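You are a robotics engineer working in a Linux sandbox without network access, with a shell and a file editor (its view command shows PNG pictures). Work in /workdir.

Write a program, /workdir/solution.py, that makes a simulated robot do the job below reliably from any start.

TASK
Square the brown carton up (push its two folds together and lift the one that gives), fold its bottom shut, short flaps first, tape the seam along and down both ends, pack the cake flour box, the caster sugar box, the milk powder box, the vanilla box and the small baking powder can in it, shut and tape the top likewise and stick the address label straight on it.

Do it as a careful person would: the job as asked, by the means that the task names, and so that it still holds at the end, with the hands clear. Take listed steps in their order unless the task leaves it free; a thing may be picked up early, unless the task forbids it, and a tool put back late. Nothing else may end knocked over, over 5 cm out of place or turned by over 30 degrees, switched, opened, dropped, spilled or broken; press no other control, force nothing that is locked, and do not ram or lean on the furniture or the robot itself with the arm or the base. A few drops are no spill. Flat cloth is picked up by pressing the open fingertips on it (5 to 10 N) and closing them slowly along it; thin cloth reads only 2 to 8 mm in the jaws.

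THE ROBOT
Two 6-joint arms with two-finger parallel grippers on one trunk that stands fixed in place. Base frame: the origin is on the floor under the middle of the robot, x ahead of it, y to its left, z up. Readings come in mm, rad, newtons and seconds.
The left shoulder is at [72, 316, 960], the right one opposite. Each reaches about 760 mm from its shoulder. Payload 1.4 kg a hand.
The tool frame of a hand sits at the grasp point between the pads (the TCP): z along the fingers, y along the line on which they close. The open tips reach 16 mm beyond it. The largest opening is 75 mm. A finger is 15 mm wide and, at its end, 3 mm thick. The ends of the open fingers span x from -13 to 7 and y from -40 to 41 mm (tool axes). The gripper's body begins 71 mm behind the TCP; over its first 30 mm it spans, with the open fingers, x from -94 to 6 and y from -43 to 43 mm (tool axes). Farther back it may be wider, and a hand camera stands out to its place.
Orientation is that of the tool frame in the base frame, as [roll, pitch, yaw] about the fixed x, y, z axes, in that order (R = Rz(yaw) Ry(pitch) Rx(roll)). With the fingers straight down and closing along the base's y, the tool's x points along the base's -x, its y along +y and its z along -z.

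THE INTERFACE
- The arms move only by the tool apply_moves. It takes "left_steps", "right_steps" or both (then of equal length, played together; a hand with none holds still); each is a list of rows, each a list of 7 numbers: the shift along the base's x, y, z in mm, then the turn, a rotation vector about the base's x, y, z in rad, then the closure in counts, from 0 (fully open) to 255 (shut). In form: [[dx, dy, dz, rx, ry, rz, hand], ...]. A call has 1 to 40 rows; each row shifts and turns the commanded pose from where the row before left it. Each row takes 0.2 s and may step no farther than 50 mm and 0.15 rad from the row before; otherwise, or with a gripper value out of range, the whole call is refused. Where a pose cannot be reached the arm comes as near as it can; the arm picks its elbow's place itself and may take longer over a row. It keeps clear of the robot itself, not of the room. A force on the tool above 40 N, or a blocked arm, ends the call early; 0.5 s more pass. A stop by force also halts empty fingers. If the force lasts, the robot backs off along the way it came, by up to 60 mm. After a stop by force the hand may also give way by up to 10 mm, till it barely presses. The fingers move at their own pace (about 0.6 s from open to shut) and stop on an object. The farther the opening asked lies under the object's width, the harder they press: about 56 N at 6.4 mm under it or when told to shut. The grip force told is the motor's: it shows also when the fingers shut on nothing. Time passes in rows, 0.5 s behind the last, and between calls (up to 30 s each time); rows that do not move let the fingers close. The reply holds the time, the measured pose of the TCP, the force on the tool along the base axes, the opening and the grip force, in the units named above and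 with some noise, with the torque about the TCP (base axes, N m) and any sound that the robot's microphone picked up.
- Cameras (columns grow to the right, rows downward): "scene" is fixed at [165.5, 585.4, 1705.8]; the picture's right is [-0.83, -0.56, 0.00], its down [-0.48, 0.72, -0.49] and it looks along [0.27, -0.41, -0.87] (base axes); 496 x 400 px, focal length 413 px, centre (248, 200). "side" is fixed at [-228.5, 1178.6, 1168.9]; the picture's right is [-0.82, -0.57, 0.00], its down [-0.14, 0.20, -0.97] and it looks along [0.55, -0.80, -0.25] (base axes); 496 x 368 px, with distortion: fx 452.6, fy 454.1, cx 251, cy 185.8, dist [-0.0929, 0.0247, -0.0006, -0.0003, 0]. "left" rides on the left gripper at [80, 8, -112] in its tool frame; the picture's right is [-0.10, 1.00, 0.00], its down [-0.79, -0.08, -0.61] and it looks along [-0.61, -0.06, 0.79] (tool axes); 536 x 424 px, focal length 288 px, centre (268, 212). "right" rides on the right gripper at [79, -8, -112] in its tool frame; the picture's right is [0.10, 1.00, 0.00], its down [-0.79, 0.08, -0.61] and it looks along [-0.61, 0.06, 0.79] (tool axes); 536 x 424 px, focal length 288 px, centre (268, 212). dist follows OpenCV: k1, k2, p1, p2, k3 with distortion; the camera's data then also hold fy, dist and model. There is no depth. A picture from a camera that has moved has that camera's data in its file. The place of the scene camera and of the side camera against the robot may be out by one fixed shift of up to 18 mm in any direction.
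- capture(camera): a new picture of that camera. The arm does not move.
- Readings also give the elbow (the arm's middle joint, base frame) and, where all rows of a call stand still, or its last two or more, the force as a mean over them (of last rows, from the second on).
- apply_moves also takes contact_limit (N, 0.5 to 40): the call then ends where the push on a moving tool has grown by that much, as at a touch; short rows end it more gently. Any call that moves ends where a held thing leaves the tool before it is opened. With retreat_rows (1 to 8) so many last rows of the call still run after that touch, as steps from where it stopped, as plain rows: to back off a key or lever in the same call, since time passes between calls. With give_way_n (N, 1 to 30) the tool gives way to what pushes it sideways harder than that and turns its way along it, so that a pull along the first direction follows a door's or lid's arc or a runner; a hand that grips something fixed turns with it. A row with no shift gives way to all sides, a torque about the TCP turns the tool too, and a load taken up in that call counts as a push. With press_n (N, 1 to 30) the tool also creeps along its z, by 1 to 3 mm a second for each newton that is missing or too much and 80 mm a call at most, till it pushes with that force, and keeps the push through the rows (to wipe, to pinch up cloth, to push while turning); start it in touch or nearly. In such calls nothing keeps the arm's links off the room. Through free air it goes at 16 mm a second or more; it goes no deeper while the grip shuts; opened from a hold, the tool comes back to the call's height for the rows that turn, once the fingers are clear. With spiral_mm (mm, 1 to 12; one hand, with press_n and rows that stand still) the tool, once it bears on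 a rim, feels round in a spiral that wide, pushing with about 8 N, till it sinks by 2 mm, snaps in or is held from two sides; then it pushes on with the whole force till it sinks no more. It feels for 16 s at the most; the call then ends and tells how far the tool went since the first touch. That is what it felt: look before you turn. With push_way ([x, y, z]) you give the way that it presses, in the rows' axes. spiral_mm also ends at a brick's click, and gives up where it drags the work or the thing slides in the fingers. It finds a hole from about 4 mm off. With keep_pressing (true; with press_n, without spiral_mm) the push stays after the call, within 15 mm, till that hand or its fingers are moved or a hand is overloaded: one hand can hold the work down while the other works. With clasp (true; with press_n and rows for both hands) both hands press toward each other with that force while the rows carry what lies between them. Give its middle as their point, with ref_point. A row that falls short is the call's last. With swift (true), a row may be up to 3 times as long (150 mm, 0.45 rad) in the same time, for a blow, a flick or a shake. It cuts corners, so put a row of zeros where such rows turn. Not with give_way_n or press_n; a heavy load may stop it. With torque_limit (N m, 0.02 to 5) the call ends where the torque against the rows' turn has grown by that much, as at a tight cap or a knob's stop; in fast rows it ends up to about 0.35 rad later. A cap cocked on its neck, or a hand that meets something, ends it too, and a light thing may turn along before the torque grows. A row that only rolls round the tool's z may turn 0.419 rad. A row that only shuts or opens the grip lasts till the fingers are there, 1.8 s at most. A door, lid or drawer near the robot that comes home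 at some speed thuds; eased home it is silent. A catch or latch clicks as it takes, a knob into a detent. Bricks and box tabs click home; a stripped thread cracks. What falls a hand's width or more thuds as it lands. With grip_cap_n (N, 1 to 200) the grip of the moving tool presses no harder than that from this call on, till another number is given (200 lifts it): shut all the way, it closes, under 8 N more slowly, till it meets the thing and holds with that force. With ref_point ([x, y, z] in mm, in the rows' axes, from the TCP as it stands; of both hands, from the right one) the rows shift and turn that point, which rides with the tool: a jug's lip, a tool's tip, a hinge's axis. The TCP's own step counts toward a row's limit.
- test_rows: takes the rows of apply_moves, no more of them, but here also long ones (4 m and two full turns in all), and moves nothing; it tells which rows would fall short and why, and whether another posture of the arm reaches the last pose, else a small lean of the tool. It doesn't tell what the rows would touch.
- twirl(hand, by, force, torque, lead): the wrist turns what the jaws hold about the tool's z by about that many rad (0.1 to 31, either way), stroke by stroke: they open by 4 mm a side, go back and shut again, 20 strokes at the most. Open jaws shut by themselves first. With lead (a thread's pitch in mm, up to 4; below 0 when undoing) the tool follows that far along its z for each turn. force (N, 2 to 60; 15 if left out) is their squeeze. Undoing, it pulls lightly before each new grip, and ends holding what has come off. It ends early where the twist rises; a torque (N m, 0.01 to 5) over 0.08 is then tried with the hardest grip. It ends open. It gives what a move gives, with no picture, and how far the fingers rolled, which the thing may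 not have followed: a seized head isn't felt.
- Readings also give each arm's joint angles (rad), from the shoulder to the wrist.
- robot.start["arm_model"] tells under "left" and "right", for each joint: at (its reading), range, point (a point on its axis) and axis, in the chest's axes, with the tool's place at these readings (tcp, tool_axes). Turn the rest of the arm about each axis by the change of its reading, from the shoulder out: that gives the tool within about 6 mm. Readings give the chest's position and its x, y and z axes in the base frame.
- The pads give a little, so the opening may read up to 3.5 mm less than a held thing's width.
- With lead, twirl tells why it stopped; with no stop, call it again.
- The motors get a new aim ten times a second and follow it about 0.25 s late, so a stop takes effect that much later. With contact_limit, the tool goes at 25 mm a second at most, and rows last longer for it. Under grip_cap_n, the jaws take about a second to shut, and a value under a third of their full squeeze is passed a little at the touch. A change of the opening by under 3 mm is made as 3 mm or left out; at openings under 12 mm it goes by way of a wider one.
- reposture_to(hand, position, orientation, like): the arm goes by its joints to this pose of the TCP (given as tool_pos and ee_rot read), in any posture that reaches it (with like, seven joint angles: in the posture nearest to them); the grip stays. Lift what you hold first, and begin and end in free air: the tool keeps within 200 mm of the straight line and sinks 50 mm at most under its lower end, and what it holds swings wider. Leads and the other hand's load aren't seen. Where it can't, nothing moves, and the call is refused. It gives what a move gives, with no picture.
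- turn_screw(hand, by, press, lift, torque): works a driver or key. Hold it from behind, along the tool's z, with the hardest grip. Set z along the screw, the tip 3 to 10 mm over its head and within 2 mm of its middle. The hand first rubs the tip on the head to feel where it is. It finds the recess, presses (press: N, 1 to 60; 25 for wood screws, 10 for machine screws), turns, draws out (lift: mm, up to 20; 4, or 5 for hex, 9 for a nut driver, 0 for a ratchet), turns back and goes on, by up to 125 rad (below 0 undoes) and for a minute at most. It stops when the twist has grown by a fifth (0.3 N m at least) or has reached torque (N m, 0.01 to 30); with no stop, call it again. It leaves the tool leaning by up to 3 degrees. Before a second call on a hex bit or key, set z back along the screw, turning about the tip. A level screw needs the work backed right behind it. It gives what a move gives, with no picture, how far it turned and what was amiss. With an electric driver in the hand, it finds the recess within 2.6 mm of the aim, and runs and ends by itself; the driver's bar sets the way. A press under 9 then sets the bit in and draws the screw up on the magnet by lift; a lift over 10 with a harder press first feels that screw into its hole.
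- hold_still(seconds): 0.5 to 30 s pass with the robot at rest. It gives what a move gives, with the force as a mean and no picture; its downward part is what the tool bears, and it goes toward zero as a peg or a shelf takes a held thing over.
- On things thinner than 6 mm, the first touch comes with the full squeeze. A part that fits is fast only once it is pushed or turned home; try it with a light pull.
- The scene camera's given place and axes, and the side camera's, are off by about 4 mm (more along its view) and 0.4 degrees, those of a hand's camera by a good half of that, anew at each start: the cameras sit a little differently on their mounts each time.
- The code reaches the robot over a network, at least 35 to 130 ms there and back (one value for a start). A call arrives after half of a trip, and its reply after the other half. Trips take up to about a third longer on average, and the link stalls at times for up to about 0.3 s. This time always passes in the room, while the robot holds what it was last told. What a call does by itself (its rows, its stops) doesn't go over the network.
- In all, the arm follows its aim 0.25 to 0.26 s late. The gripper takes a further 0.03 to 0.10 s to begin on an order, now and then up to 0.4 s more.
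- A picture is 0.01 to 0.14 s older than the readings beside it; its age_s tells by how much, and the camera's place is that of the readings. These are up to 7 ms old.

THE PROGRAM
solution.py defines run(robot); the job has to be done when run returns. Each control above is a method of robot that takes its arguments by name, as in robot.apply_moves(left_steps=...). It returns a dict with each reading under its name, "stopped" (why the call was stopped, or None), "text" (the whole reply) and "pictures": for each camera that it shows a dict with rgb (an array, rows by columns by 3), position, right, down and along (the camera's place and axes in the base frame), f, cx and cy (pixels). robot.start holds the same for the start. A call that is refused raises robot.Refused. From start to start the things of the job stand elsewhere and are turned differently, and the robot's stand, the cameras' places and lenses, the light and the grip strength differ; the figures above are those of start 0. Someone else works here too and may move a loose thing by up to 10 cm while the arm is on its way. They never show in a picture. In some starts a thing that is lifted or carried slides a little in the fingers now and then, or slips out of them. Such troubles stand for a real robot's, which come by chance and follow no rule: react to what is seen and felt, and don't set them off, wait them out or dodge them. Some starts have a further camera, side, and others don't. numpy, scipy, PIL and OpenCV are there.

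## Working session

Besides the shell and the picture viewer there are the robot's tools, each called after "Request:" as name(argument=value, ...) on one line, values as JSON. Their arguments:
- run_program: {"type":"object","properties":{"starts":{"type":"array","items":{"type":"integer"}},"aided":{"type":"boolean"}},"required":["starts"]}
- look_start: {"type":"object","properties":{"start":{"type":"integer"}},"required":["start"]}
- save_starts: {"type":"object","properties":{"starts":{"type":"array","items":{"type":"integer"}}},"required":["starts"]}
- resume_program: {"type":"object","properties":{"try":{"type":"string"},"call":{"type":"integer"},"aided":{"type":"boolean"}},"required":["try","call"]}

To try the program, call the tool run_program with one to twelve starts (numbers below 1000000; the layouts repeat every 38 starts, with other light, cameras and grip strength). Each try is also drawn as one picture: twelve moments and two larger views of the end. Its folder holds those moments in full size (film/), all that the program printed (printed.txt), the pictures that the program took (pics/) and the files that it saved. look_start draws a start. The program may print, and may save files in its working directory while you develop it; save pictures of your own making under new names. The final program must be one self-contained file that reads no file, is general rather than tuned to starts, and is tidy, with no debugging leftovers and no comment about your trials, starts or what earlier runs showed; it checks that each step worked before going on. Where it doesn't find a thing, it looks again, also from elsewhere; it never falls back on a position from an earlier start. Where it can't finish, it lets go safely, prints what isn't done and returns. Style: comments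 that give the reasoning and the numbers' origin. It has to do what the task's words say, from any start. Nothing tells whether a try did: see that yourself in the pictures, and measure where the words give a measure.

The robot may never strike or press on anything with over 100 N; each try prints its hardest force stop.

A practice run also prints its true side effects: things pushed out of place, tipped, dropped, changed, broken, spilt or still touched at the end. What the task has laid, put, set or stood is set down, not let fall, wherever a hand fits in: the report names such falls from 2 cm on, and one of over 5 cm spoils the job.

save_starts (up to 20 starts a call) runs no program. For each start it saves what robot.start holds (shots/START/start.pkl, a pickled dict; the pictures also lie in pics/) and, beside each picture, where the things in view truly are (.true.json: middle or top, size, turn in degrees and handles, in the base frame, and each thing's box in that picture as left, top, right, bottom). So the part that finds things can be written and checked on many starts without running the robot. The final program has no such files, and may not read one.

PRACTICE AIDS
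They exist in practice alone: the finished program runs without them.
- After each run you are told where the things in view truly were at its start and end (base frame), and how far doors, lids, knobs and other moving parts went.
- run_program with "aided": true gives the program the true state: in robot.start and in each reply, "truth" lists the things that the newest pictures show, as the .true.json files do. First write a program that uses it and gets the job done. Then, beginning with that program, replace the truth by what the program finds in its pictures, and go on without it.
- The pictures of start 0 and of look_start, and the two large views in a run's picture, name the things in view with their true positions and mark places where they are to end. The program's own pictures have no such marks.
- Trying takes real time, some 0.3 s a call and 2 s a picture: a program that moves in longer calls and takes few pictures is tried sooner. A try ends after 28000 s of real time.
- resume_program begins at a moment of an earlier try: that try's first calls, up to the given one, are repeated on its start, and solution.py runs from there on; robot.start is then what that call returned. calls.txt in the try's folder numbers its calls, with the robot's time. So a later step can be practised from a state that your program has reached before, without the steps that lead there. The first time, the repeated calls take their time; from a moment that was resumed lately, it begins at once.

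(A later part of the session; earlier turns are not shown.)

View /workdir/v/a.png

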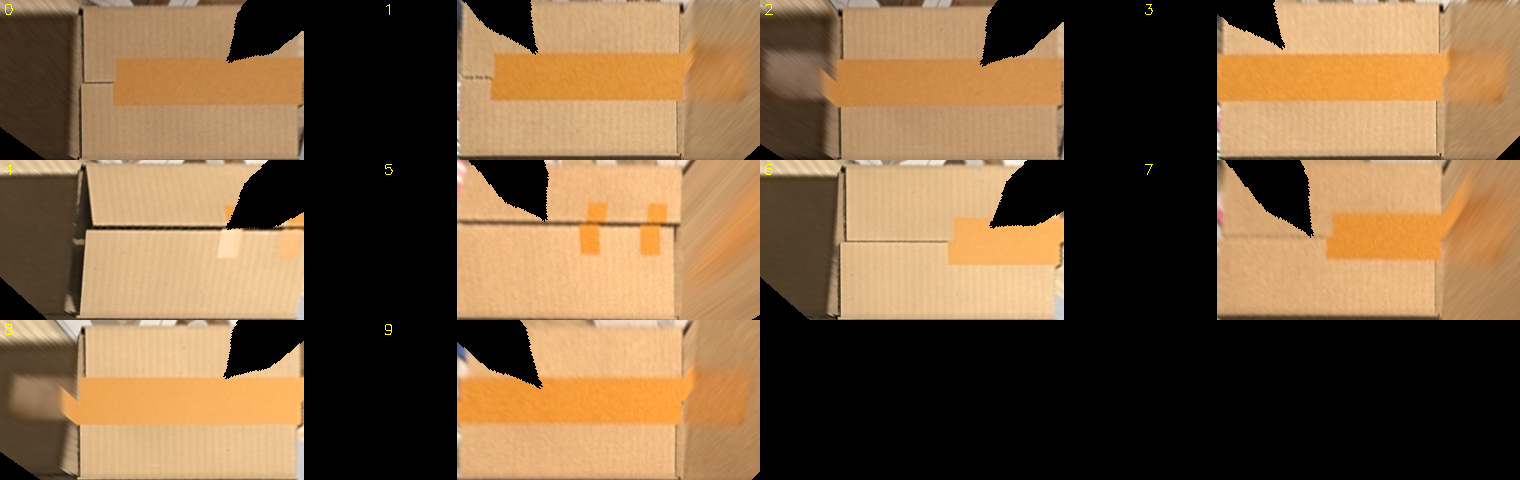

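```bash
cd /workdir && wc -l src/*.py && cat src/a_base.py src/b_robot.py
```

```text
   213 src/a_base.py
   272 src/b_robot.py
   118 src/b_room.py
   190 src/c_calib.py
   231 src/c_sight.py
   109 src/d_carton.py
    45 src/e_things.py
   101 src/f_poses.py
   224 src/g_job.py
   210 src/h_erect.py
   129 src/i_shut.py
   166 src/j_tape.py
   148 src/k_move.py
   152 src/l_pack.py
    70 src/m_label.py
    62 src/z_run.py
  2440 total
from copy import copy
from functools import cached_property
from itertools import product

import cv2
import numpy as np
from scipy.linalg import block_diag
from scipy.optimize import least_squares
from scipy.sparse.csgraph import dijkstra
from scipy.spatial.distance import cdist
from scipy.spatial.transform import Rotation

# ----------------------------------------------------------------------------------------------
# Geometry. Lengths in mm; a pose is (point, rotation matrix) in the base frame.
# ----------------------------------------------------------------------------------------------
X, Y, Z = np.eye(3)
LEFT, RIGHT = "left", "right"
SIDE = {LEFT: 1, RIGHT: -1}
OTHER = {LEFT: RIGHT, RIGHT: LEFT}


class Trouble(Exception):
    """A step could not be brought about; the message says which."""


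def vec(*values):
    return np.array(values, float)


def unit(v):
    return np.asarray(v, float) / np.linalg.norm(v)


def sind(degrees):
    return np.sin(np.radians(degrees))


def cosd(degrees):
    return np.cos(np.radians(degrees))


def azimuth(v):
    return np.degrees(np.arctan2(v[1], v[0]))


def turned(rotvec):
    return cv2.Rodrigues(np.asarray(rotvec, float))[0]


def rot(axis, degrees):
    return turned(unit(axis) * np.radians(degrees))


def rotvec(R):
    return Rotation.from_matrix(R).as_rotvec()


def cross(a, b):
    return vec(a[1] * b[2] - a[2] * b[1], a[2] * b[0] - a[0] * b[2], a[0] * b[1] - a[1] * b[0])


def frame(z, x=None, y=None):
    """Axes with z as given, and x (or y) as near to the given direction as it can be."""
    z = unit(z)
    if y is None:
        y = cross(z, x)
    x = unit(cross(y, z))
    return np.column_stack([x, cross(z, x), z])


# ----------------------------------------------------------------------------------------------
# The arms. robot.start["arm_model"], turned back to all joints at zero, gives these figures.
# ----------------------------------------------------------------------------------------------
JOINT_RANGE = np.array([[-2.583, 3.019], [-1.536, 2.059], [0.035, 3.054],
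                        [-1.536, 1.536], [0.035, 3.107], [-2.059, 2.059]])
UPPER_ARM, FOREARM, FOREARM_KINK, WRIST_LINK = 264.0, np.hypot(245, 60), np.arctan2(60, 245), 74.0
WRIST_TO_TCP = vec(44, 0, 166.3)
JOINT_LEVER = vec(400, 400, 330, 230, 170, 110)    # about how far a radian of each joint moves the hand


def chain(hand, q):
    """Tool pose at joint angles q, and a point on each joint's axis with that axis."""
    s = SIDE[hand]
    out, across = vec(np.cos(q[0]), -s * np.sin(q[0]), 0), vec(s * np.sin(q[0]), np.cos(q[0]), 0)

    def leaning(angle):
        return out * np.sin(angle) + Z * np.cos(angle)

    foot = vec(60, 300 * s, 960)
    shoulder = foot + 20 * out
    elbow = shoulder + UPPER_ARM * leaning(q[1])
    knuckle = elbow + FOREARM * leaning(q[1] + q[2] - FOREARM_KINK)
    link, normal = leaning(q[1] + q[2] + q[3]), leaning(q[1] + q[2] + q[3] + np.pi / 2)
    wrist = knuckle + WRIST_LINK * link
    z = link * np.sin(q[4]) - s * across * np.cos(q[4])
    x = normal * np.cos(q[5]) - s * cross(z, normal) * np.sin(q[5])
    R = np.column_stack([x, cross(z, x), z])
    points = np.array([foot, shoulder, elbow, knuckle, wrist, wrist])
    axes = np.array([-s * Z, across, across, across, -s * normal, -s * z])
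    return wrist + R @ WRIST_TO_TCP, R, points, axes


def pose_at(hand, q):
    return chain(hand, q)[:2]


def joints_for(hand, p, R, offset=0.0):
    """Joint angles for a tool pose, and the room (rad) from their readings to the nearest limit; < 0: no reach."""
    s = SIDE[hand]
    wrist = p - R @ WRIST_TO_TCP - vec(60, 300 * s, 960)
    azimuth = np.arctan2(wrist[1], wrist[0])
    out = vec(np.cos(azimuth), np.sin(azimuth), 0)
    z = R[:, 2]
    pitch = np.arctan2(z @ out, z[2])
    if pitch < -1:
        pitch += 2 * np.pi
    normal = out * np.cos(pitch) - Z * np.sin(pitch)
    r, h = wrist @ out - 20 - WRIST_LINK * np.sin(pitch), wrist[2] - WRIST_LINK * np.cos(pitch)
    span = np.hypot(r, h)
    bend = np.arccos(np.clip((span ** 2 - UPPER_ARM ** 2 - FOREARM ** 2) / (2 * UPPER_ARM * FOREARM), -1, 1))
    q2 = np.arctan2(r, h) - np.arctan2(FOREARM * np.sin(bend), UPPER_ARM + FOREARM * np.cos(bend))
    q3 = bend + FOREARM_KINK
    q = vec(-s * azimuth, q2, q3, pitch - q2 - q3, np.arccos(np.clip(-s * (z @ cross(Z, out)), -1, 1)),
            -s * np.arctan2(-(R[:, 1] @ normal), R[:, 0] @ normal))
    # The last 8 mm before the arm is stretched straight count as out of reach.
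    stretch = (UPPER_ARM + FOREARM - 8 - span) / 100
    return q, min((q - offset - JOINT_RANGE[:, 0]).min(), (JOINT_RANGE[:, 1] - q + offset).min(), stretch)


def torques(hand, q, force, at):
    """Joint torques (N m) from a force (N) at a point given in tool axes."""
    p, R, points, axes = chain(hand, q)
    return np.einsum("ij,ij->i", np.cross((p + R @ at - points) / 1000, force), axes)


def own_weight(hand, q):
    """Joint torques (N m) from the links' weight; the masses (kg) are those usual for such an arm."""
    p, R, points, axes = chain(hand, q)
    links = [(1.24, (points[1] + points[2]) / 2), (0.85, (points[2] + points[3]) / 2),
             (0.46, 0.2 * points[3] + 0.8 * points[4]), (0.35, points[4] + 35 * R[:, 2]),
             (0.70, p + R @ vec(-40, 0, -85))]
    total = np.zeros(6)
    for k, (mass, centre) in enumerate(links):
        lever = (centre - points[:k + 2]) / 1000
        total[:k + 2] += 9.81 * mass * (lever[:, 0] * axes[:k + 2, 1] - lever[:, 1] * axes[:k + 2, 0])
    return total


class View:
    """A picture with the pose of its camera (axes: right, down, along)."""

    def __init__(self, picture):
        self.rgb = np.ascontiguousarray(picture["rgb"])
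        self.p = vec(*picture["position"])
        self.R = Rotation.from_matrix(np.array([picture["right"], picture["down"], picture["along"]]).T).as_matrix()
        self.f = picture["f"]
        # Pixel centres lie at whole numbers here, half a pixel off the camera's own count.
        self.centre = vec(picture["cx"], picture["cy"]) - 0.5
        self.free = np.ones(self.rgb.shape[:2], bool)
        self.colour_maps = {}

    def project(self, points):
        local = (np.asarray(points) - self.p) @ self.R
        return self.centre + self.f * local[..., :2] / np.maximum(local[..., 2:], 1.0)

    def rays(self, pixels):
        flat = (np.asarray(pixels, float) - self.centre) / self.f
        return np.concatenate([flat, np.ones(flat.shape[:-1] + (1,))], -1) @ self.R.T

    def on_level(self, pixels, z):
        rays = self.rays(pixels)
        return self.p + rays * ((z - self.p[2]) / np.minimum(rays[..., 2:], -1e-3))

    def shows(self, pixels):
        u, v = np.moveaxis(np.round(pixels).astype(int), -1, 0)
        rows, columns = self.free.shape
        return (u > 2) & (u < columns - 3) & (v > 2) & self.free[np.clip(v, 0, rows - 1), np.clip(u, 0, columns - 1)]

    @cached_property
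    def gradients(self):
        """Slopes to the right and downward, of log brightness and two colour contrasts: free of the exposure."""
        logs = np.log(cv2.GaussianBlur(self.rgb.astype(np.float32), (0, 0), 0.6) + 20)
        planes = logs @ np.float32([[1 / 3, 1, 0], [1 / 3, -1, 1], [1 / 3, 0, -1]])
        return [cv2.Scharr(planes, -1, *way, scale=1 / 32) * self.free[..., None] for way in ((1, 0), (0, 1))]

    def gradients_at(self, pixels):
        return np.concatenate([cv2.remap(g, np.float32(pixels), None, cv2.INTER_LINEAR) for g in self.gradients], -1)

    @cached_property
    def edge_maps(self):
        """For eight directions, at half size: the strongest such edge within 4 pixels, less what is usual there."""
        maps, gradients = [], np.concatenate([cv2.blur(g, (2, 2)) for g in self.gradients], -1)
        for angle in np.arange(8) * np.pi / 8:
            near = cv2.dilate(edge_strength(gradients, np.float32([-np.sin(angle), np.cos(angle)])), np.ones((6, 6)))
            near = cv2.GaussianBlur(near, (0, 0), 1.5)[::2, ::2]
            maps.append(np.pad((near - cv2.blur(near, (21, 21))) * self.free[::2, ::2], 1))
        return np.array(maps)

    def half_size(self, pixels):
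        """Rows and columns in the maps, which are of half the size and have a border of zeros."""
        last = (vec(*self.free.shape[::-1]) + 1) // 2 + 1
        return tuple(np.moveaxis(np.clip(pixels / 2 + 1.5, 0, last).astype(int), -1, 0)[::-1])

    def near_edges(self, pixels, directions):
        return self.edge_maps[(np.round(directions * 8 / np.pi).astype(int) % 8, *self.half_size(pixels))]

    def coloured(self, pixels, hue, saturation):
        """How much more of a colour there is at these pixels than all round them. Colour casts shift hues by 12 degrees."""
        if hue not in self.colour_maps:
            h, s, v = np.moveaxis(cv2.cvtColor(self.rgb.astype(np.float32) / 255, cv2.COLOR_RGB2HSV), -1, 0)
            like = (np.abs((h - hue + 180) % 360 - 180) < 18) * np.clip((s - saturation) / 0.15, 0, 1) * (v > 0.15) * self.free
            self.colour_maps[hue] = np.pad((cv2.blur(like, (5, 5)) - cv2.blur(like, (121, 121)))[::2, ::2], 1)
        return self.colour_maps[hue][self.half_size(pixels)]
# ----------------------------------------------------------------------------------------------
# Moving the soft arms to true poses.
# ----------------------------------------------------------------------------------------------
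# A joint comes to rest this far behind its command (measured on free moves, rad).
FRICTION_LAG = np.radians([0.35, 0.75, 0.9, 0.85, 0.8, 0.65])
# Motor torque for each radian of lag (N m), from the lag under known loads.
STIFFNESS = vec(80, 80, 80, 10, 10, 10)
# Give of the gears between a motor and its link (rad for each N m), from bundle-adjusted pictures.
GEAR_GIVE = np.radians([0.04, 0.04, 0.04, 0.35, 0.8, 0.5])
OPEN, SHUT = 0, 255


def jaws(width):
    """The closure in counts for an opening in mm."""
    return int(round(255 * (1 - np.clip(width, 0, 75) / 75)))


class Arm:
    """What is known of one arm: how its true joints differ from the read ones, and its command."""

    def __init__(self, hand, reading):
        self.hand = hand
        self.offset = np.zeros(6)    # true minus read joint angles, found from pictures
        self.give = GEAR_GIVE.copy()
        self.mount = np.zeros(6)     # error of the camera's stated place (mm) and turn (rad), tool axes
        self.bias = np.zeros(6)      # lag that friction and load don't explain, learnt while moving
        self.way = np.zeros(6)       # the direction in which each joint moved last
        self.load = (0.0, np.zeros(3))    # weight (N) in the hand and its centre in tool axes
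        self.held = None             # its shape, as balls in tool axes
        self.push = np.zeros(3)      # force (N) that it is to exert
        self.touch = vec(-3, 0, 16)  # the point, in tool axes, with which it does so
        self.grip = jaws(reading[hand + "_grip_width"])
        self.read(reading)
        self.command = self.read_pose
        self.aim = self.pose()

    def read(self, reading):
        h = self.hand
        self.read_pose = (vec(*reading[h + "_tool_pos"]), Rotation.from_euler("xyz", reading[h + "_ee_rot"]).as_matrix())
        self.q = joints_for(h, *self.read_pose)[0]
        self.force = vec(*reading.get(h + "_mean force", reading[h + "_contact_force"]))
        self.twist = vec(*reading[h + "_torque"])
        self.width = reading[h + "_grip_width"]

    def load_torque(self, q):
        return torques(self.hand, q, -self.load[0] * Z, self.load[1]) - torques(self.hand, q, self.push, self.touch)

    def true_minus_read(self, q):
        return self.offset + self.give * (own_weight(self.hand, q) + self.load_torque(q))

    def pose(self):
        """The true pose of the tool."""
        return pose_at(self.hand, self.q + self.true_minus_read(self.q))

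    def point(self, in_tool):
        p, R = self.pose()
        return p + R @ in_tool

    def reading_for(self, pose):
        """The joint readings at which the tool truly has this pose."""
        q = joints_for(self.hand, *pose)[0]
        return q - self.true_minus_read(q)

    def room(self, pose):
        return joints_for(self.hand, *pose[:2], self.offset)[1]

    def balls(self, q=None):
        return arm_balls(self.hand, joints_for(self.hand, *self.aim)[0] if q is None else q, self.width, self.held)

    def command_for(self, q):
        return q + self.bias + self.way * FRICTION_LAG - self.load_torque(q) / STIFFNESS

    def row_to(self, command):
        (p0, R0), (p1, R1) = self.command, command
        self.command = command
        return [*map(float, p1 - p0), *map(float, rotvec(R1 @ R0.T)), int(round(self.grip))]


def between(a, b, t):
    return a[0] + (b[0] - a[0]) * t, turned(rotvec(b[1] @ a[1].T) * t) @ a[1]


def distance(a, b):
    return max(np.linalg.norm(a[0] - b[0]), 250 * np.linalg.norm(rotvec(a[1] @ b[1].T)))


def spaced(way, count=None):
    """Evenly spaced postures along a way through joint space, some 30 mm apart unless a count is given."""
    gone = np.r_[0, np.cumsum(np.linalg.norm(np.diff(way, axis=0) * JOINT_LEVER, axis=1) + 1e-6)]
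    at = np.linspace(0, gone[-1], 1 + (count or int(gone[-1] / 30) + 1))[1:]
    return np.column_stack([np.interp(at, gone, joint) for joint in np.transpose(way)])


class Robot:
    """Both arms, moved along true poses."""

    def __init__(self, link):
        self.link = link
        self.arm = {hand: Arm(hand, link.start) for hand in SIDE}
        self.reading = link.start
        self.room = Room()

    def send(self, rows, **options):
        """Play rows for one hand or both."""
        for first in range(0, len(next(iter(rows.values()))), 40):
            self.reading = self.link.apply_moves(**{hand + "_steps": r[first:first + 40] for hand, r in rows.items()}, **options)
            for arm in self.arm.values():
                arm.read(self.reading)
            if self.reading["stopped"] or "out of reach" in self.reading["text"]:
                for arm in map(self.arm.get, rows):
                    arm.command, arm.aim = arm.read_pose, arm.pose()
                raise Trouble(self.reading["stopped"] or "a move fell short")

    def follow(self, paths, speed=150.0, wait=0, **options):
        """Lead the hands through their lists of waypoints (of equal length) in straight lines.

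        A waypoint is a pose, to which the force that the hand is to exert and then its closure may
        be added. speed is in mm/s, a radian of turn counting as 250 mm. wait rows stand still at the end.
        """
        points = {hand: [] for hand in paths}
        last = {hand: (*self.arm[hand].aim, self.arm[hand].push, self.arm[hand].grip) for hand in paths}
        for step in zip(*paths.values()):
            far = max(distance(point, last[hand]) for hand, point in zip(paths, step))
            count = max(1, int(np.ceil(far / min(0.2 * speed, 32.0) - 0.1)))
            for hand, point in zip(paths, step):
                a, b = last[hand], (*point, *last[hand][len(point):])
                points[hand] += [(*between(a, b, t), a[2] + (b[2] - a[2]) * t, a[3] + (b[3] - a[3]) * t)
                                 for t in np.arange(1, count + 1) / count]
                last[hand] = b
        for hand in paths:
            for point in points[hand]:
                if self.arm[hand].room(point[:2]) < -0.03:
                    raise Trouble(f"the {hand} arm cannot reach {np.round(point[0])}")
        commands = {}
        for hand in paths:
            arm = self.arm[hand]
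            turning_point = arm.reading_for(arm.aim)
            commands[hand] = []
            for p, R, push, grip in points[hand] + points[hand][-1:] * wait:
                arm.aim, arm.push = (p, R), push
                q = arm.reading_for(arm.aim)
                # The allowance for friction swings over as a joint turns back, within 0.4 degrees.
                arm.way = np.clip(arm.way + (q - turning_point) / 0.0035, -1, 1)
                turning_point = q
                commands[hand].append((*pose_at(hand, np.clip(arm.command_for(q), *(JOINT_RANGE + [0.01, -0.01]).T)), grip))
        self.play(commands, **options)

    def play(self, commands, **options):
        """Send commanded poses (and closures) as rows, splitting steps over the limits of 50 mm and 0.15 rad."""
        rows = {hand: [] for hand in commands}
        for step in zip(*commands.values()):
            starts = [self.arm[hand].command for hand in commands]
            parts = int(max(max(np.linalg.norm(b[0] - a[0]) / 49, np.linalg.norm(rotvec(b[1] @ a[1].T)) / 0.148)
                            for a, b in zip(starts, step))) + 1
            for hand, a, b in zip(commands, starts, step):
                arm = self.arm[hand]
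                arm.grip = b[2] if len(b) > 2 else arm.grip
                rows[hand] += [arm.row_to(between(a, b, (k + 1) / parts)) for k in range(parts)]
        self.send(rows, **options)

    def lead(self, hand, *waypoints, **options):
        self.follow({hand: waypoints}, **options)

    def lead_both(self, *stages, **options):
        """Each stage holds a waypoint for either hand."""
        self.follow({hand: [stage[hand] for stage in stages] for hand in SIDE}, **options)

    def shift(self, hand, by, **options):
        self.lead(hand, shifted(self.arm[hand].aim, by), **options)

    def swing(self, goals, **options):
        """Turn all joints evenly to the goals, which keeps them within their ranges."""
        ways = {hand: np.linspace(*(joints_for(hand, *end)[0] for end in (self.arm[hand].aim, goal)), 7)[1:] for hand, goal in goals.items()}
        self.follow({hand: [pose_at(hand, q) for q in way] for hand, way in ways.items()}, **options)

    def travel(self, goals, speed=220.0, **options):
        """Take hands to their goals by free ways: together if they stay apart, else one after the other."""
        goals = {hand: goal for hand, goal in goals.items() if distance(goal, self.arm[hand].aim) > 0.5}
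        if len(goals) == 2:
            ways = {hand: self.room.route(self.arm[hand], goal, None) for hand, goal in goals.items()}
            count = max(len(spaced(way)) for way in ways.values())
            ways = {hand: spaced(way, count) for hand, way in ways.items()}
            apart = [apartness(self.arm[LEFT].balls(a), self.arm[RIGHT].balls(b)) for a, b in zip(ways[LEFT], ways[RIGHT])]
            if min(apart) >= min(35, apart[0] - 2, apart[-1] - 2):
                return self.follow({hand: [pose_at(hand, q) for q in way] for hand, way in ways.items()}, speed, **options)
        # The hand whose goal lies farther from the other hand goes first.
        for hand in sorted(goals, key=lambda h: -apartness(self.arm[h].balls(joints_for(h, *goals[h][:2])[0]), self.arm[OTHER[h]].balls())):
            way = spaced(self.room.route(self.arm[hand], goals[hand], self.arm[OTHER[hand]].balls()))
            self.follow({hand: [pose_at(hand, q) for q in way]}, speed, **options)

    def settle(self, *hands, within=1.5, tries=3):
        """In free air: nudge the joints that friction has left off their aim."""
        for _ in range(tries):
            commands = {}
            for hand in hands:
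                arm = self.arm[hand]
                p, R = arm.pose()
                if max(np.linalg.norm(p - arm.aim[0]), 120 * np.linalg.norm(rotvec(R @ arm.aim[1].T))) < within:
                    continue
                q = arm.reading_for(arm.aim)
                error = q - arm.q
                off = np.abs(error) > np.radians([0.1, 0.12, 0.12, 0.25, 0.25, 0.4])
                onward = off & (error * arm.way > 0)
                arm.bias = np.clip(arm.bias + np.where(onward, 0.9 * error, 0.4 * error * off), -0.06, 0.06)
                arm.way = np.where(off & ~onward, 0.8 * np.sign(error), arm.way)
                commands[hand] = [pose_at(hand, arm.command_for(q))] * 2
            if not commands:
                return
            self.play(commands)

    def catch_up(self, within=3.0):
        """Dragging something, the hands trail their aims: aim beyond by what is still missing."""
        goals = {hand: arm.aim[0] + arm.aim[1] @ arm.touch for hand, arm in self.arm.items()}
        for _ in range(2):
            missing = {hand: (goals[hand] - arm.point(arm.touch)) * [1, 1, 0] for hand, arm in self.arm.items()}
            if max(map(np.linalg.norm, missing.values())) > within:
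                self.lead_both({hand: shifted(arm.aim, np.clip(0.8 * missing[hand], -12, 12)) for hand, arm in self.arm.items()}, speed=30, wait=2)

    def relax(self):
        """Both hands at once stop pushing and stay where they are; one alone would let the other lunge."""
        self.lead_both({hand: (*arm.pose(), 0 * Z) for hand, arm in self.arm.items()}, speed=40, wait=1)

    def grip(self, closures, wait=2, **options):
        for hand, closure in closures.items():
            self.arm[hand].grip = closure
        self.play({hand: [self.arm[hand].command] * wait for hand in closures}, **options)

    def pause(self, seconds):
        self.link.hold_still(seconds=seconds)

    def look(self, hand):
        """A picture from a hand's camera, placed by the arm's true pose."""
        arm = self.arm[hand]
        view = View(self.link.capture(camera=hand)["pictures"][hand])
        p, R = arm.read_pose
        view.hand, view.q, view.torque = hand, arm.q, own_weight(hand, arm.q) + arm.load_torque(arm.q)
        view.on_tool = R.T @ (view.p - p), R.T @ view.R
        place(view, arm)
        other = self.arm[OTHER[hand]]
        view.free = clear_of_fingers(view.rgb.shape[:2], arm.width) & clear_of(view, other.balls() + [0, 0, 0, 14])
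        if arm.held is not None:
            view.free &= clear_of(view, carried(arm.held, *arm.pose()))
        return view


def place(view, arm, play=0.0):
    """Set a hand picture's pose from its joint readings; play is an extra turn of each joint."""
    p, R = pose_at(view.hand, view.q + arm.offset + arm.give * view.torque + play)
    view.p = p + R @ (view.on_tool[0] + arm.mount[:3])
    view.R = R @ turned(arm.mount[3:]) @ view.on_tool[1]
    # How far the camera may yet be shifted and turned: by the joints' play, and by 1 mm and 0.1 degrees more.
    by_play = camera_slopes(view)[0] * PLAY_SPREAD
    view.doubt = by_play @ by_play.T + np.diag(np.repeat([1, np.radians(0.1)], 3) ** 2)


def clear_of_fingers(shape, width):
    """Where a hand's picture is not hidden by its own gripper (outlines read off such pictures)."""
    hidden = np.zeros(shape, np.uint8)
    hidden[295:] = 1
    inward = 2.0 * (75 - width) / 2
    for side in (-1, 1):
        outline = [(76 - inward, 156), (58 - inward, 172), (58 - 1.3 * inward, 300), (250 - 2.2 * inward, 300)]
        cv2.fillConvexPoly(hidden, np.int32([(268 + side * u, v) for u, v in outline]), 1)
    return hidden == 0


def clear_of(view, balls):
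    hidden = np.zeros(view.free.shape, np.uint8)
    for pixel, depth, radius in zip(view.project(balls[:, :3]), (balls[:, :3] - view.p) @ view.R[:, 2], balls[:, 3]):
        if depth > radius + 20:
            cv2.circle(hidden, np.int32(pixel).tolist(), int(1.15 * view.f * radius / depth), 1, -1)
    return hidden == 0
```

```bash
cd /workdir && cat src/b_room.py src/d_carton.py src/e_things.py src/f_poses.py
```

```text
# ----------------------------------------------------------------------------------------------
# Keeping clear: the things are boxes, and an arm is a cloud of points and balls.
# ----------------------------------------------------------------------------------------------
TABLE = 740.0


class Box:
    def __init__(self, p, R, size):
        self.p, self.R, self.size = np.asarray(p, float), R, np.asarray(size, float)

    def corners(self):
        return self.p + (np.array(list(product((-0.5, 0.5), repeat=3))) * self.size) @ self.R.T


def gaps(balls, boxes):
    """The least distance from balls (x, y, z, radius) to each box; below zero they are inside."""
    axes = np.array([box.R for box in boxes])
    local = balls[:, :3] @ axes - np.einsum("bi,bij->bj", np.array([box.p for box in boxes]), axes)[:, None]
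    over = np.abs(local) - np.array([box.size for box in boxes])[:, None] / 2
    return (np.linalg.norm(np.maximum(over, 0), axis=2) + np.minimum(over.max(2), 0) - balls[:, 3]).min(1)


def apartness(a, b):
    return (cdist(a[:, :3], b[:, :3]) - a[:, 3:] - b[:, 3]).min()


def carried(balls, p, R):
    return np.column_stack([p + balls[:, :3] @ R.T, balls[:, 3]])


def rod(a, b, radius, count):
    return np.column_stack([np.linspace(a, b, count), np.full(count, radius)])


# The gripper in tool axes, as stated and as measured in the scene camera's pictures: a finger is a
# wedge from its 20 x 3 mm end to its 110 x 25 mm root; behind come rail, motor and camera.
FINGER = np.vstack([rod((x0, y0, 16), (x1, y1, -58), 0, 8) for y0, y1 in ((0, 0), (3, 25))
                    for x0, x1 in zip(np.linspace(-13, 7, 5), np.linspace(-107, 7, 5))])
HAND_BODY = np.vstack([rod((x, -33, -75), (x, 33, -75), 12, 5) for x in np.linspace(-88, -6, 5)]
                      + [rod((-44, 0, -110), (-44, 0, -170), 30, 3), rod((-83, 0, -98), (-83, 0, -98), 18, 1),
                         rod((0, 0, -122), (55, 0, -122), 8, 4), rod((82, -8, -123), (82, 8, -123), 21, 2)])


def arm_balls(hand, q, width, held=None):
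    """The arm from the elbow on, with what it holds (balls in tool axes)."""
    p, R, points, axes = chain(hand, q)
    finger, normal = FINGER + [0, width / 2, 0, 0], -SIDE[hand] * axes[4]
    on_tool = [finger, finger * [1, -1, 1, 1], HAND_BODY] + ([] if held is None else [held])
    knuckle = points[3] - 40 * normal
    return np.vstack([carried(np.vstack(on_tool), p, R), rod(points[4] - 70 * normal, points[4] - 40 * normal, 32, 2),
                      rod(knuckle - 14 * axes[3], knuckle + 14 * axes[3], 35, 2), rod(points[2], points[3], 30, 8)])


class Room:
    """The things round the arms, each a list of boxes under its name."""

    def __init__(self):
        square = np.eye(3)
        self.things = {"table": [Box((700, 0, TABLE - 50), square, (1060, 1800, 100))],
                       "robot": [Box((34, 0, 830), square, (268, 840, 66)), Box((0, 0, 1300), square, (70, 70, 900))]}

    def boxes(self, but=()):
        return [box for name, boxes in self.things.items() if name not in but for box in boxes]

    def clearance(self, balls, others=None, but=()):
        least = gaps(balls, self.boxes(but)).min()
        if others is not None:
            least = min(least, apartness(balls, others))
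        return least

    def route(self, arm, goal, others, margin=24.0):
        """Postures that take an arm to a goal with the margin kept, save near ends that have less.

        The shortest way over a net of postures is tried, and where it fails that link is struck out.
        """
        hand, width = arm.hand, max(arm.width, 75 * (1 - arm.grip / 255))

        def free(q):
            return self.clearance(arm_balls(hand, q, width, arm.held), others)

        ends = [joints_for(hand, *pose[:2])[0] for pose in (arm.aim, goal)]
        allowed = [(pose, free(q)) for pose, q in zip((arm.aim, goal), ends)]

        def fine(q):
            here = pose_at(hand, q)
            return free(q) >= min(margin, *(have - 2 + 0.2 * np.linalg.norm(here[0] - pose[0]) for pose, have in allowed))

        def steps(a, b):
            count = int(np.abs((b - a) * JOINT_LEVER).sum() / 22) + 1
            return [a + (b - a) * (k + 1) / count for k in range(count)]

        dice, nodes, verdicts = np.random.default_rng(0), list(ends), {}
        for spread in (0, 0.12, 0.25, 0.4, 0.5):
            if spread:
                near = [joints_for(hand, p + far * way, R)[0] for p, R in (arm.aim[:2], goal[:2]) for far in (250 * spread, 500 * spread)
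                        for way in (Z, -R[:, 2], unit(Z - R[:, 2]), SIDE[hand] * Y, -X)]
                near += [ends[0] + dice.uniform(-0.1, 1.1) * (ends[1] - ends[0]) + dice.normal(0, spread, 6) for _ in range(50)]
                nodes += [q for q in np.clip(near, *(JOINT_RANGE + [0.06, -0.06]).T)
                          if joints_for(hand, *pose_at(hand, q))[1] > 0.03 and fine(q)]
            lengths = cdist(np.array(nodes) * JOINT_LEVER, np.array(nodes) * JOINT_LEVER) + 40
            for _ in range(120):
                for (i, j), good in verdicts.items():
                    lengths[i, j] *= good
                before = dijkstra(lengths, indices=0, return_predecessors=True)[1]
                if before[1] < 0:
                    break
                way = [1]
                while way[0] != 0:
                    way.insert(0, before[way[0]])
                for i, j in zip(way, way[1:]):
                    if (i, j) not in verdicts:
                        between_them = steps(nodes[i], nodes[j])
                        verdicts[i, j] = verdicts[j, i] = all(map(fine, between_them[1::2] + between_them[::2]))
                    if not verdicts[i, j]:
                        break
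                else:
                    return [nodes[i] for i in way]
        raise Trouble(f"the {hand} arm finds no free way to {np.round(goal[0])}")
# ----------------------------------------------------------------------------------------------
# The carton: four walls round a parallelogram, and eight flaps. Sizes as measured in pictures.
# ----------------------------------------------------------------------------------------------
LONG, WIDE, HIGH, FLAP, CARD = 220.0, 150.0, 101.0, 75.0, 3.5
UP, DOWN = 1, -1
NEAR, FAR = "near", "far"
WALLS = (LEFT, RIGHT, NEAR, FAR)
OUTWARD = {LEFT: 1, RIGHT: -1, NEAR: 1, FAR: -1}
OPPOSITE = {**OTHER, NEAR: FAR, FAR: NEAR}
FLAPS = list(product((UP, DOWN), WALLS))


class Carton(Thing):
    """Middle p, and axes R: along the seam to the left, toward the robot, and up to the end being worked on.

    skew is the angle by which the end walls have risen from flat (90 degrees: square), and flaps
    holds how far each (end, wall) flap is folded in (90 degrees: shut). taped names the ends that are.
    """

    def __init__(self, p, R, skew=90.0):
        self.p, self.R, self.skew, self.flaps, self.taped = p, R, skew, dict.fromkeys(FLAPS, 0.0), ()

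    along = property(lambda self: unit(self.R[:, 0] * [1, 1, 0]))
    away = property(lambda self: cross(self.along, Z))
    stands = property(lambda self: abs(self.R[2, 2]) > 0.5)
    # Short flaps that are folded in keep the walls square; without them the carton shears at a touch.
    firm = property(lambda self: any(min(self.flaps[end, hand] for hand in SIDE) > 45 for end in (UP, DOWN)))
    top = property(lambda self: self.p + (HIGH / 2 + CARD) * Z)

    def changed(self, by):
        """As for any thing; further figures change the skew and then the flaps' angles."""
        by = np.pad(by, (0, 15 - len(by)))
        return super().changed(by).but(skew=self.skew + by[6], flaps={key: self.flaps[key] + more for key, more in zip(FLAPS, by[7:])})

    def folded(self, **angles):
        """With the named upper flaps at these angles."""
        return self.but(flaps={**self.flaps, **{(UP, wall): angle for wall, angle in angles.items()}})

    def put(self, x, y, heading):
        """Slid to this place, with the seam at this azimuth."""
        return self.at(vec(x, y, self.p[2]), rot(Z, heading - azimuth(self.along)) @ self.R)

    def resting(self, gap=0.0):
        """Raised or lowered till its lowest corner is this far over the table."""
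        return self.at(self.p + (TABLE + gap - min(box.corners()[:, 2].min() for box in self.boxes())) * Z, self.R)

    def ends_swapped(self):
        """The same carton, with its sides named as after half a turn about the upright."""
        return self.but(R=self.R * [-1, -1, 1], flaps={(end, wall): self.flaps[end, OPPOSITE[wall]] for end, wall in FLAPS})

    def faces_swapped(self):
        """The same carton, with its sides named as after half a turn about the seam."""
        return self.but(R=self.R * [1, -1, -1], skew=180 - self.skew, taped=tuple(-end for end in self.taped),
                        flaps={(end, wall): self.flaps[-end, wall if wall in SIDE else OPPOSITE[wall]] for end, wall in FLAPS})

    def wall(self, name):
        """The middle of a wall's inner face, its outward normal, its direction and its width."""
        (along, toward, up), s = self.R.T, OUTWARD[name]
        across = toward * sind(self.skew) + along * cosd(self.skew)
        if name in SIDE:
            return self.p + s * LONG / 2 * along, s * cross(across, up), across, WIDE
        return self.p + s * WIDE / 2 * across, s * toward, along, LONG

    def flap(self, wall, angle=None, end=UP):
        """The middle of a flap's crease, the way from there to its free edge, and its outward normal."""
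        angle = self.flaps[end, wall] if angle is None else angle
        (middle, out, _, _), up = self.wall(wall), end * self.R[:, 2]
        # The short flaps' creases lie one card's thickness farther in, so that the long ones shut over them.
        crease = middle + (HIGH / 2 - CARD * (wall in SIDE)) * up
        return crease, up * cosd(angle) - out * sind(angle), out * cosd(angle) + up * sind(angle)

    def boxes(self):
        """The flaps in the order of FLAPS, then the walls."""
        panels = []
        for end, wall in FLAPS:
            crease, way, normal = self.flap(wall, end=end)
            width = WIDE - 2 * CARD if wall in SIDE else LONG
            panels.append(Box(crease + FLAP / 2 * way + CARD / 2 * normal, frame(way, y=normal), (width, CARD, FLAP)))
        for middle, out, _, width in map(self.wall, WALLS):
            panels.append(Box(middle + CARD / 2 * out, frame(self.R[:, 2], y=out), (width, CARD, HIGH)))
        return panels

    solids = boxes

    def edges(self):
        return box_edges(self.boxes())

    def variants(self):
        return [self.but(skew=self.skew + more) for more in ((0, -8, 8, -16, 16) if self.stands and not self.firm else (0,))]

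    def matched(self, views, others):
        if not self.stands:
            return fitted(self, (10, 10, 2 + 4 * abs(sind(2 * self.skew)), 0, 0, 6, 0.1 * (self.skew - 2)), views, others)
        return fitted(self, (8, 8, 2, 0, 0, 4, 5), views, others, (4, 3, 2, 1.5))

    def refined(self, views, corrected, others):
        """The card's two faces give twin edges, so the fit is also begun 6 mm off. Flaps spring back by
        amounts that differ, so each loose upper one is tried at all angles, with a bonus for the expected one."""
        if not self.stands:
            return self, corrected
        starts = (self.changed(np.r_[6 * way, 0, 0, 0]) for way in (self.along, self.away, -self.along, -self.away))
        carton, corrected = max([(self, corrected), *(start.matched(views, others) for start in starts)], key=lambda fit: merit(*fit, others))
        for k, wall in enumerate(() if UP in self.taped else WALLS):
            def score(angle):
                total, seen = support(carton.folded(**{wall: angle}), corrected, others, range(12 * k, 12 * k + 12), 2.0)
                return total - 0.33 * seen + 8 * (abs(angle - self.flaps[UP, wall]) < 12)
            carton = carton.folded(**{wall: max(np.arange(-44, 105, 4.0), key=score)})
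        flaps = [(4 if end == UP else 2) * (end not in self.taped) for end, _ in FLAPS]
        return fitted(carton, (5, 5, 2, 0.7, 0.7, 3, 4, *flaps), views, others, (3, 2, 2, 1.5, 1.2, 1))
# ----------------------------------------------------------------------------------------------
# The other things, with sizes as measured in pictures. All start at the middle of where they may be.
# ----------------------------------------------------------------------------------------------
TRAY_FLOOR, BOARD_TOP = TABLE + 4, TABLE + 8
FLOUR, SUGAR, MILK, VANILLA, CAN = "cake flour box", "caster sugar box", "milk powder box", "vanilla box", "baking powder can"


def block(middle, *size):
    return Box(middle, np.eye(3), size)


def packet(hue, *size):
    """A box on the tray. Its faces bear white labels, so its colour shows near their rims."""
    rim = np.array([(x, y, 0.5) for x, y in product((-0.46, -0.2, 0.2, 0.46), (-0.43, 0.43))]) * size
    return Thing((450, 420, TRAY_FLOOR + size[2] / 2), [block(0 * Z, *size)], paint=(hue, 0.15, rim))


GOODS = {FLOUR: packet(219, 110, 55, 40), SUGAR: packet(341, 90, 50, 35), MILK: packet(135, 70, 45, 30),
         VANILLA: packet(274, 75, 30, 28),
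         # Of the can, the borders of the orange on its lid and side show best.
         CAN: Thing((450, 420, TRAY_FLOOR + 20), (), [(20 * Z, 20.5, 1), (13 * Z, 24.6, -1), (-16 * Z, 24.6, -1)],
                    [block(0 * Z, 50, 50, 40)], (28, 0.42, np.array(list(product((-10, 10), (-10, 10), (-5, 10))))))}
TRAY = Thing((430, 390, TABLE + 6), [block(0 * Z, 220, 320, 12)])
BOARD = Thing((470, -390, TABLE + 4), [block(0 * Z, 340, 280, 8)])
LEAFLET = Thing((660, 60, TABLE), [Box(rot(Y, 30) @ vec(1, 0, 148.5), rot(Y, 30), (2, 420, 297))],
                bulk=[Box(rot(Y, 30) @ vec(20, 0, 148.5), rot(Y, 30), (40, 420, 297))])
TABLE_EDGE = Thing((290, 0, TABLE), [block(0 * Z, 0.2, 900, 0.2)])
FEEDER = Thing((420, -450, BOARD_TOP + 37), [block(0 * Z, 107, 119, 73)])
LABEL = Thing((390, -450, BOARD_TOP + 75), [block(0 * Z, 114, 76, 0.4)])
# The tape gun lies on its side: x from the handle to the roller, z up. Tape runs from the roll over the roller.
ROLL, ROLLER, HANDLE = vec(35.5, 9.3, 0), vec(142, -50, 0), vec(-87.5, -17, 0)
GUN = Thing((480, -300, BOARD_TOP + 29), [block(HANDLE, 127, 21, 28)],
            [(ROLL + 23.7 * Z, 53, 1), (ROLL + 23.7 * Z, 37.4, 1), (ROLLER + 24 * Z, 12, 1)],
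            [block(HANDLE, 127, 22, 28), block(ROLL, 100, 100, 58), block(vec(115, -38, 0), 78, 48, 56)],
            (0, 0.3, np.array([ROLL + vec(x, y, 24) for x, y in product((-18, 18), repeat=2)]
                              + [HANDLE + vec(x, 0, 10) for x in (-50, -17, 17, 50)])))


def flat_carton():
    """The carton as it comes: bottom flaps toward the robot, the end walls risen by 2 degrees."""
    return Carton(vec(450, 20, TABLE + CARD + WIDE / 2 * sind(2)), np.column_stack([Y, -Z, -X]), 2.0)


def bulk_of(things, but):
    return [box for name, thing in things.items() if name != but for box in thing.boxes()]
# ----------------------------------------------------------------------------------------------
# How the hands meet the things. The angles keep the gripper's body and camera off the flaps.
# ----------------------------------------------------------------------------------------------
TIP = vec(-3, 0, 16)       # the middle of the shut fingers' end
TIP_CORNERS = np.array(list(product((-13, 7), (-3, 3), (16.0,))))
TOE = vec(7, 0, 16)        # the end of the fingers' straight side
SOLE = vec(-57, 0, -17)    # the middle of their sloping side, which is 110 mm long


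def with_point(p, R, point=TIP):
    """The pose that puts a point of the tool at p."""
    return p - R @ point, R


def touching(p, normal, R):
    """The pose in which the shut fingers' foremost corner meets, at p, a face with this normal."""
    return with_point(p, R, TIP_CORNERS[np.argmin(TIP_CORNERS @ (normal @ R))])


def shifted(pose, by):
    return pose[0] + by, pose[1]


def backed(pose, by):
    return shifted(pose, -by * pose[1][:, 2])


def leaning(hand, along, lean, tilt):
    """Fingers down and closing along a line, their tips leant inward along it and tilted away from the robot."""
    away = cross(along, Z)
    return rot(along, -tilt) @ rot(away, -SIDE[hand] * lean) @ pointing(0, azimuth(away))


def short_flap_push(carton, hand, angle, tilt, gap=0.0):
    """The fingertip on a short flap, 56 mm from the crease; the hand rights itself as it goes into the carton."""
    crease, way, normal = carton.flap(hand, angle)
    R = leaning(hand, carton.along, np.interp(angle, (-25, 0, 90, 150, 170), (42, 36, 24, 2, -8)), np.interp(angle, (45, 120), (tilt, 10)))
    return with_point(crease + 56 * way + (CARD + gap) * normal - 20 * carton.away, R, TIP - 3 * SIDE[hand] * Y)


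def short_flap_splay(carton, hand, angle, tilt, gap=0.0):
    """The fingertip on a short flap's inner face."""
    crease, way, normal = carton.flap(hand, angle)
    R = leaning(hand, carton.along, np.interp(angle or 0, (-110, 0), (20, 2)), tilt)
    return touching(crease + 56 * way - gap * normal - 15 * (hand == RIGHT) * carton.away, -normal, R)


def flap_pinch(carton, wall, angle, lean, aside, out, bend=0.0):
    """The left jaws round a long flap, aside of its middle and so far out from its crease, leant from its left end."""
    crease, way, normal = carton.flap(wall, angle)
    inward, along = -way * cosd(bend) - normal * sind(bend), carton.R[:, 0]
    return (crease + out * way + CARD / 2 * normal + aside * along,
            frame(inward * cosd(lean) - along * sind(lean), x=along * cosd(lean) + inward * sind(lean)))


def from_the_end(hand, along, lean):
    """Fingers closing across the seam, leant in from the hand's own end of it."""
    return frame(-Z * cosd(lean) - SIDE[hand] * along * sind(lean), x=SIDE[hand] * along)


def sole_down(p, toe_way, lean):
    """The sloping side laid level at p, the tips toward toe_way: a press 110 mm long."""
    return with_point(p, rot(toe_way, -lean) @ frame(toe_way * sind(37) - Z * cosd(37), x=toe_way), SOLE)


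def astride(carton, height, lean):
    """The left fingertips to either side of the seam, 25 mm from its left end."""
    return with_point(carton.top + 85 * carton.along + height * Z, from_the_end(LEFT, carton.along, lean), TOE)


def holding(thing, hold):
    """The tool's pose when it has a thing there; hold is the thing's pose in tool axes."""
    R = thing.R @ hold[1].T
    return thing.p - R @ hold[0], R


def hold_of(thing, pose):
    return pose[1].T @ (thing.p - pose[0]), pose[1].T @ thing.R


def gun_grasp(gun):
    """The handle taken close behind the roll, where the gun droops least, with the camera toward the roller."""
    return gun.p + gun.R @ vec(-42, HANDLE[1], -6), frame(-gun.R[:, 2], x=gun.R[:, 0])


def gun_pivot_grasp(gun):
    """The handle taken the other way round, as the wrist's range allows it where the gun lies."""
    return gun.p + gun.R @ vec(-72, HANDLE[1], 0), gun.R @ pointing(10)


def gun_on(carton, along, height, rake, aside=0.0):
    """The gun with its roller's middle at this place over the seam; with a rake of 0 it points straight down."""
    ahead = -Z * cosd(rake) - carton.along * sind(rake)
    R = np.column_stack([ahead, cross(carton.R[:, 1], ahead), carton.R[:, 1]])
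    return GUN.at(carton.top + along * carton.along + height * Z + aside * carton.away - R @ ROLLER, R)


def end_clasp(hand, p, along, gap, tilt):
    """A fingertip on an end wall, on the line through p."""
    s = SIDE[hand]
    return touching(p + s * (LONG / 2 + CARD + gap) * along, s * along, rot(Z, -s * 12) @ leaning(hand, along, 38, tilt))
```

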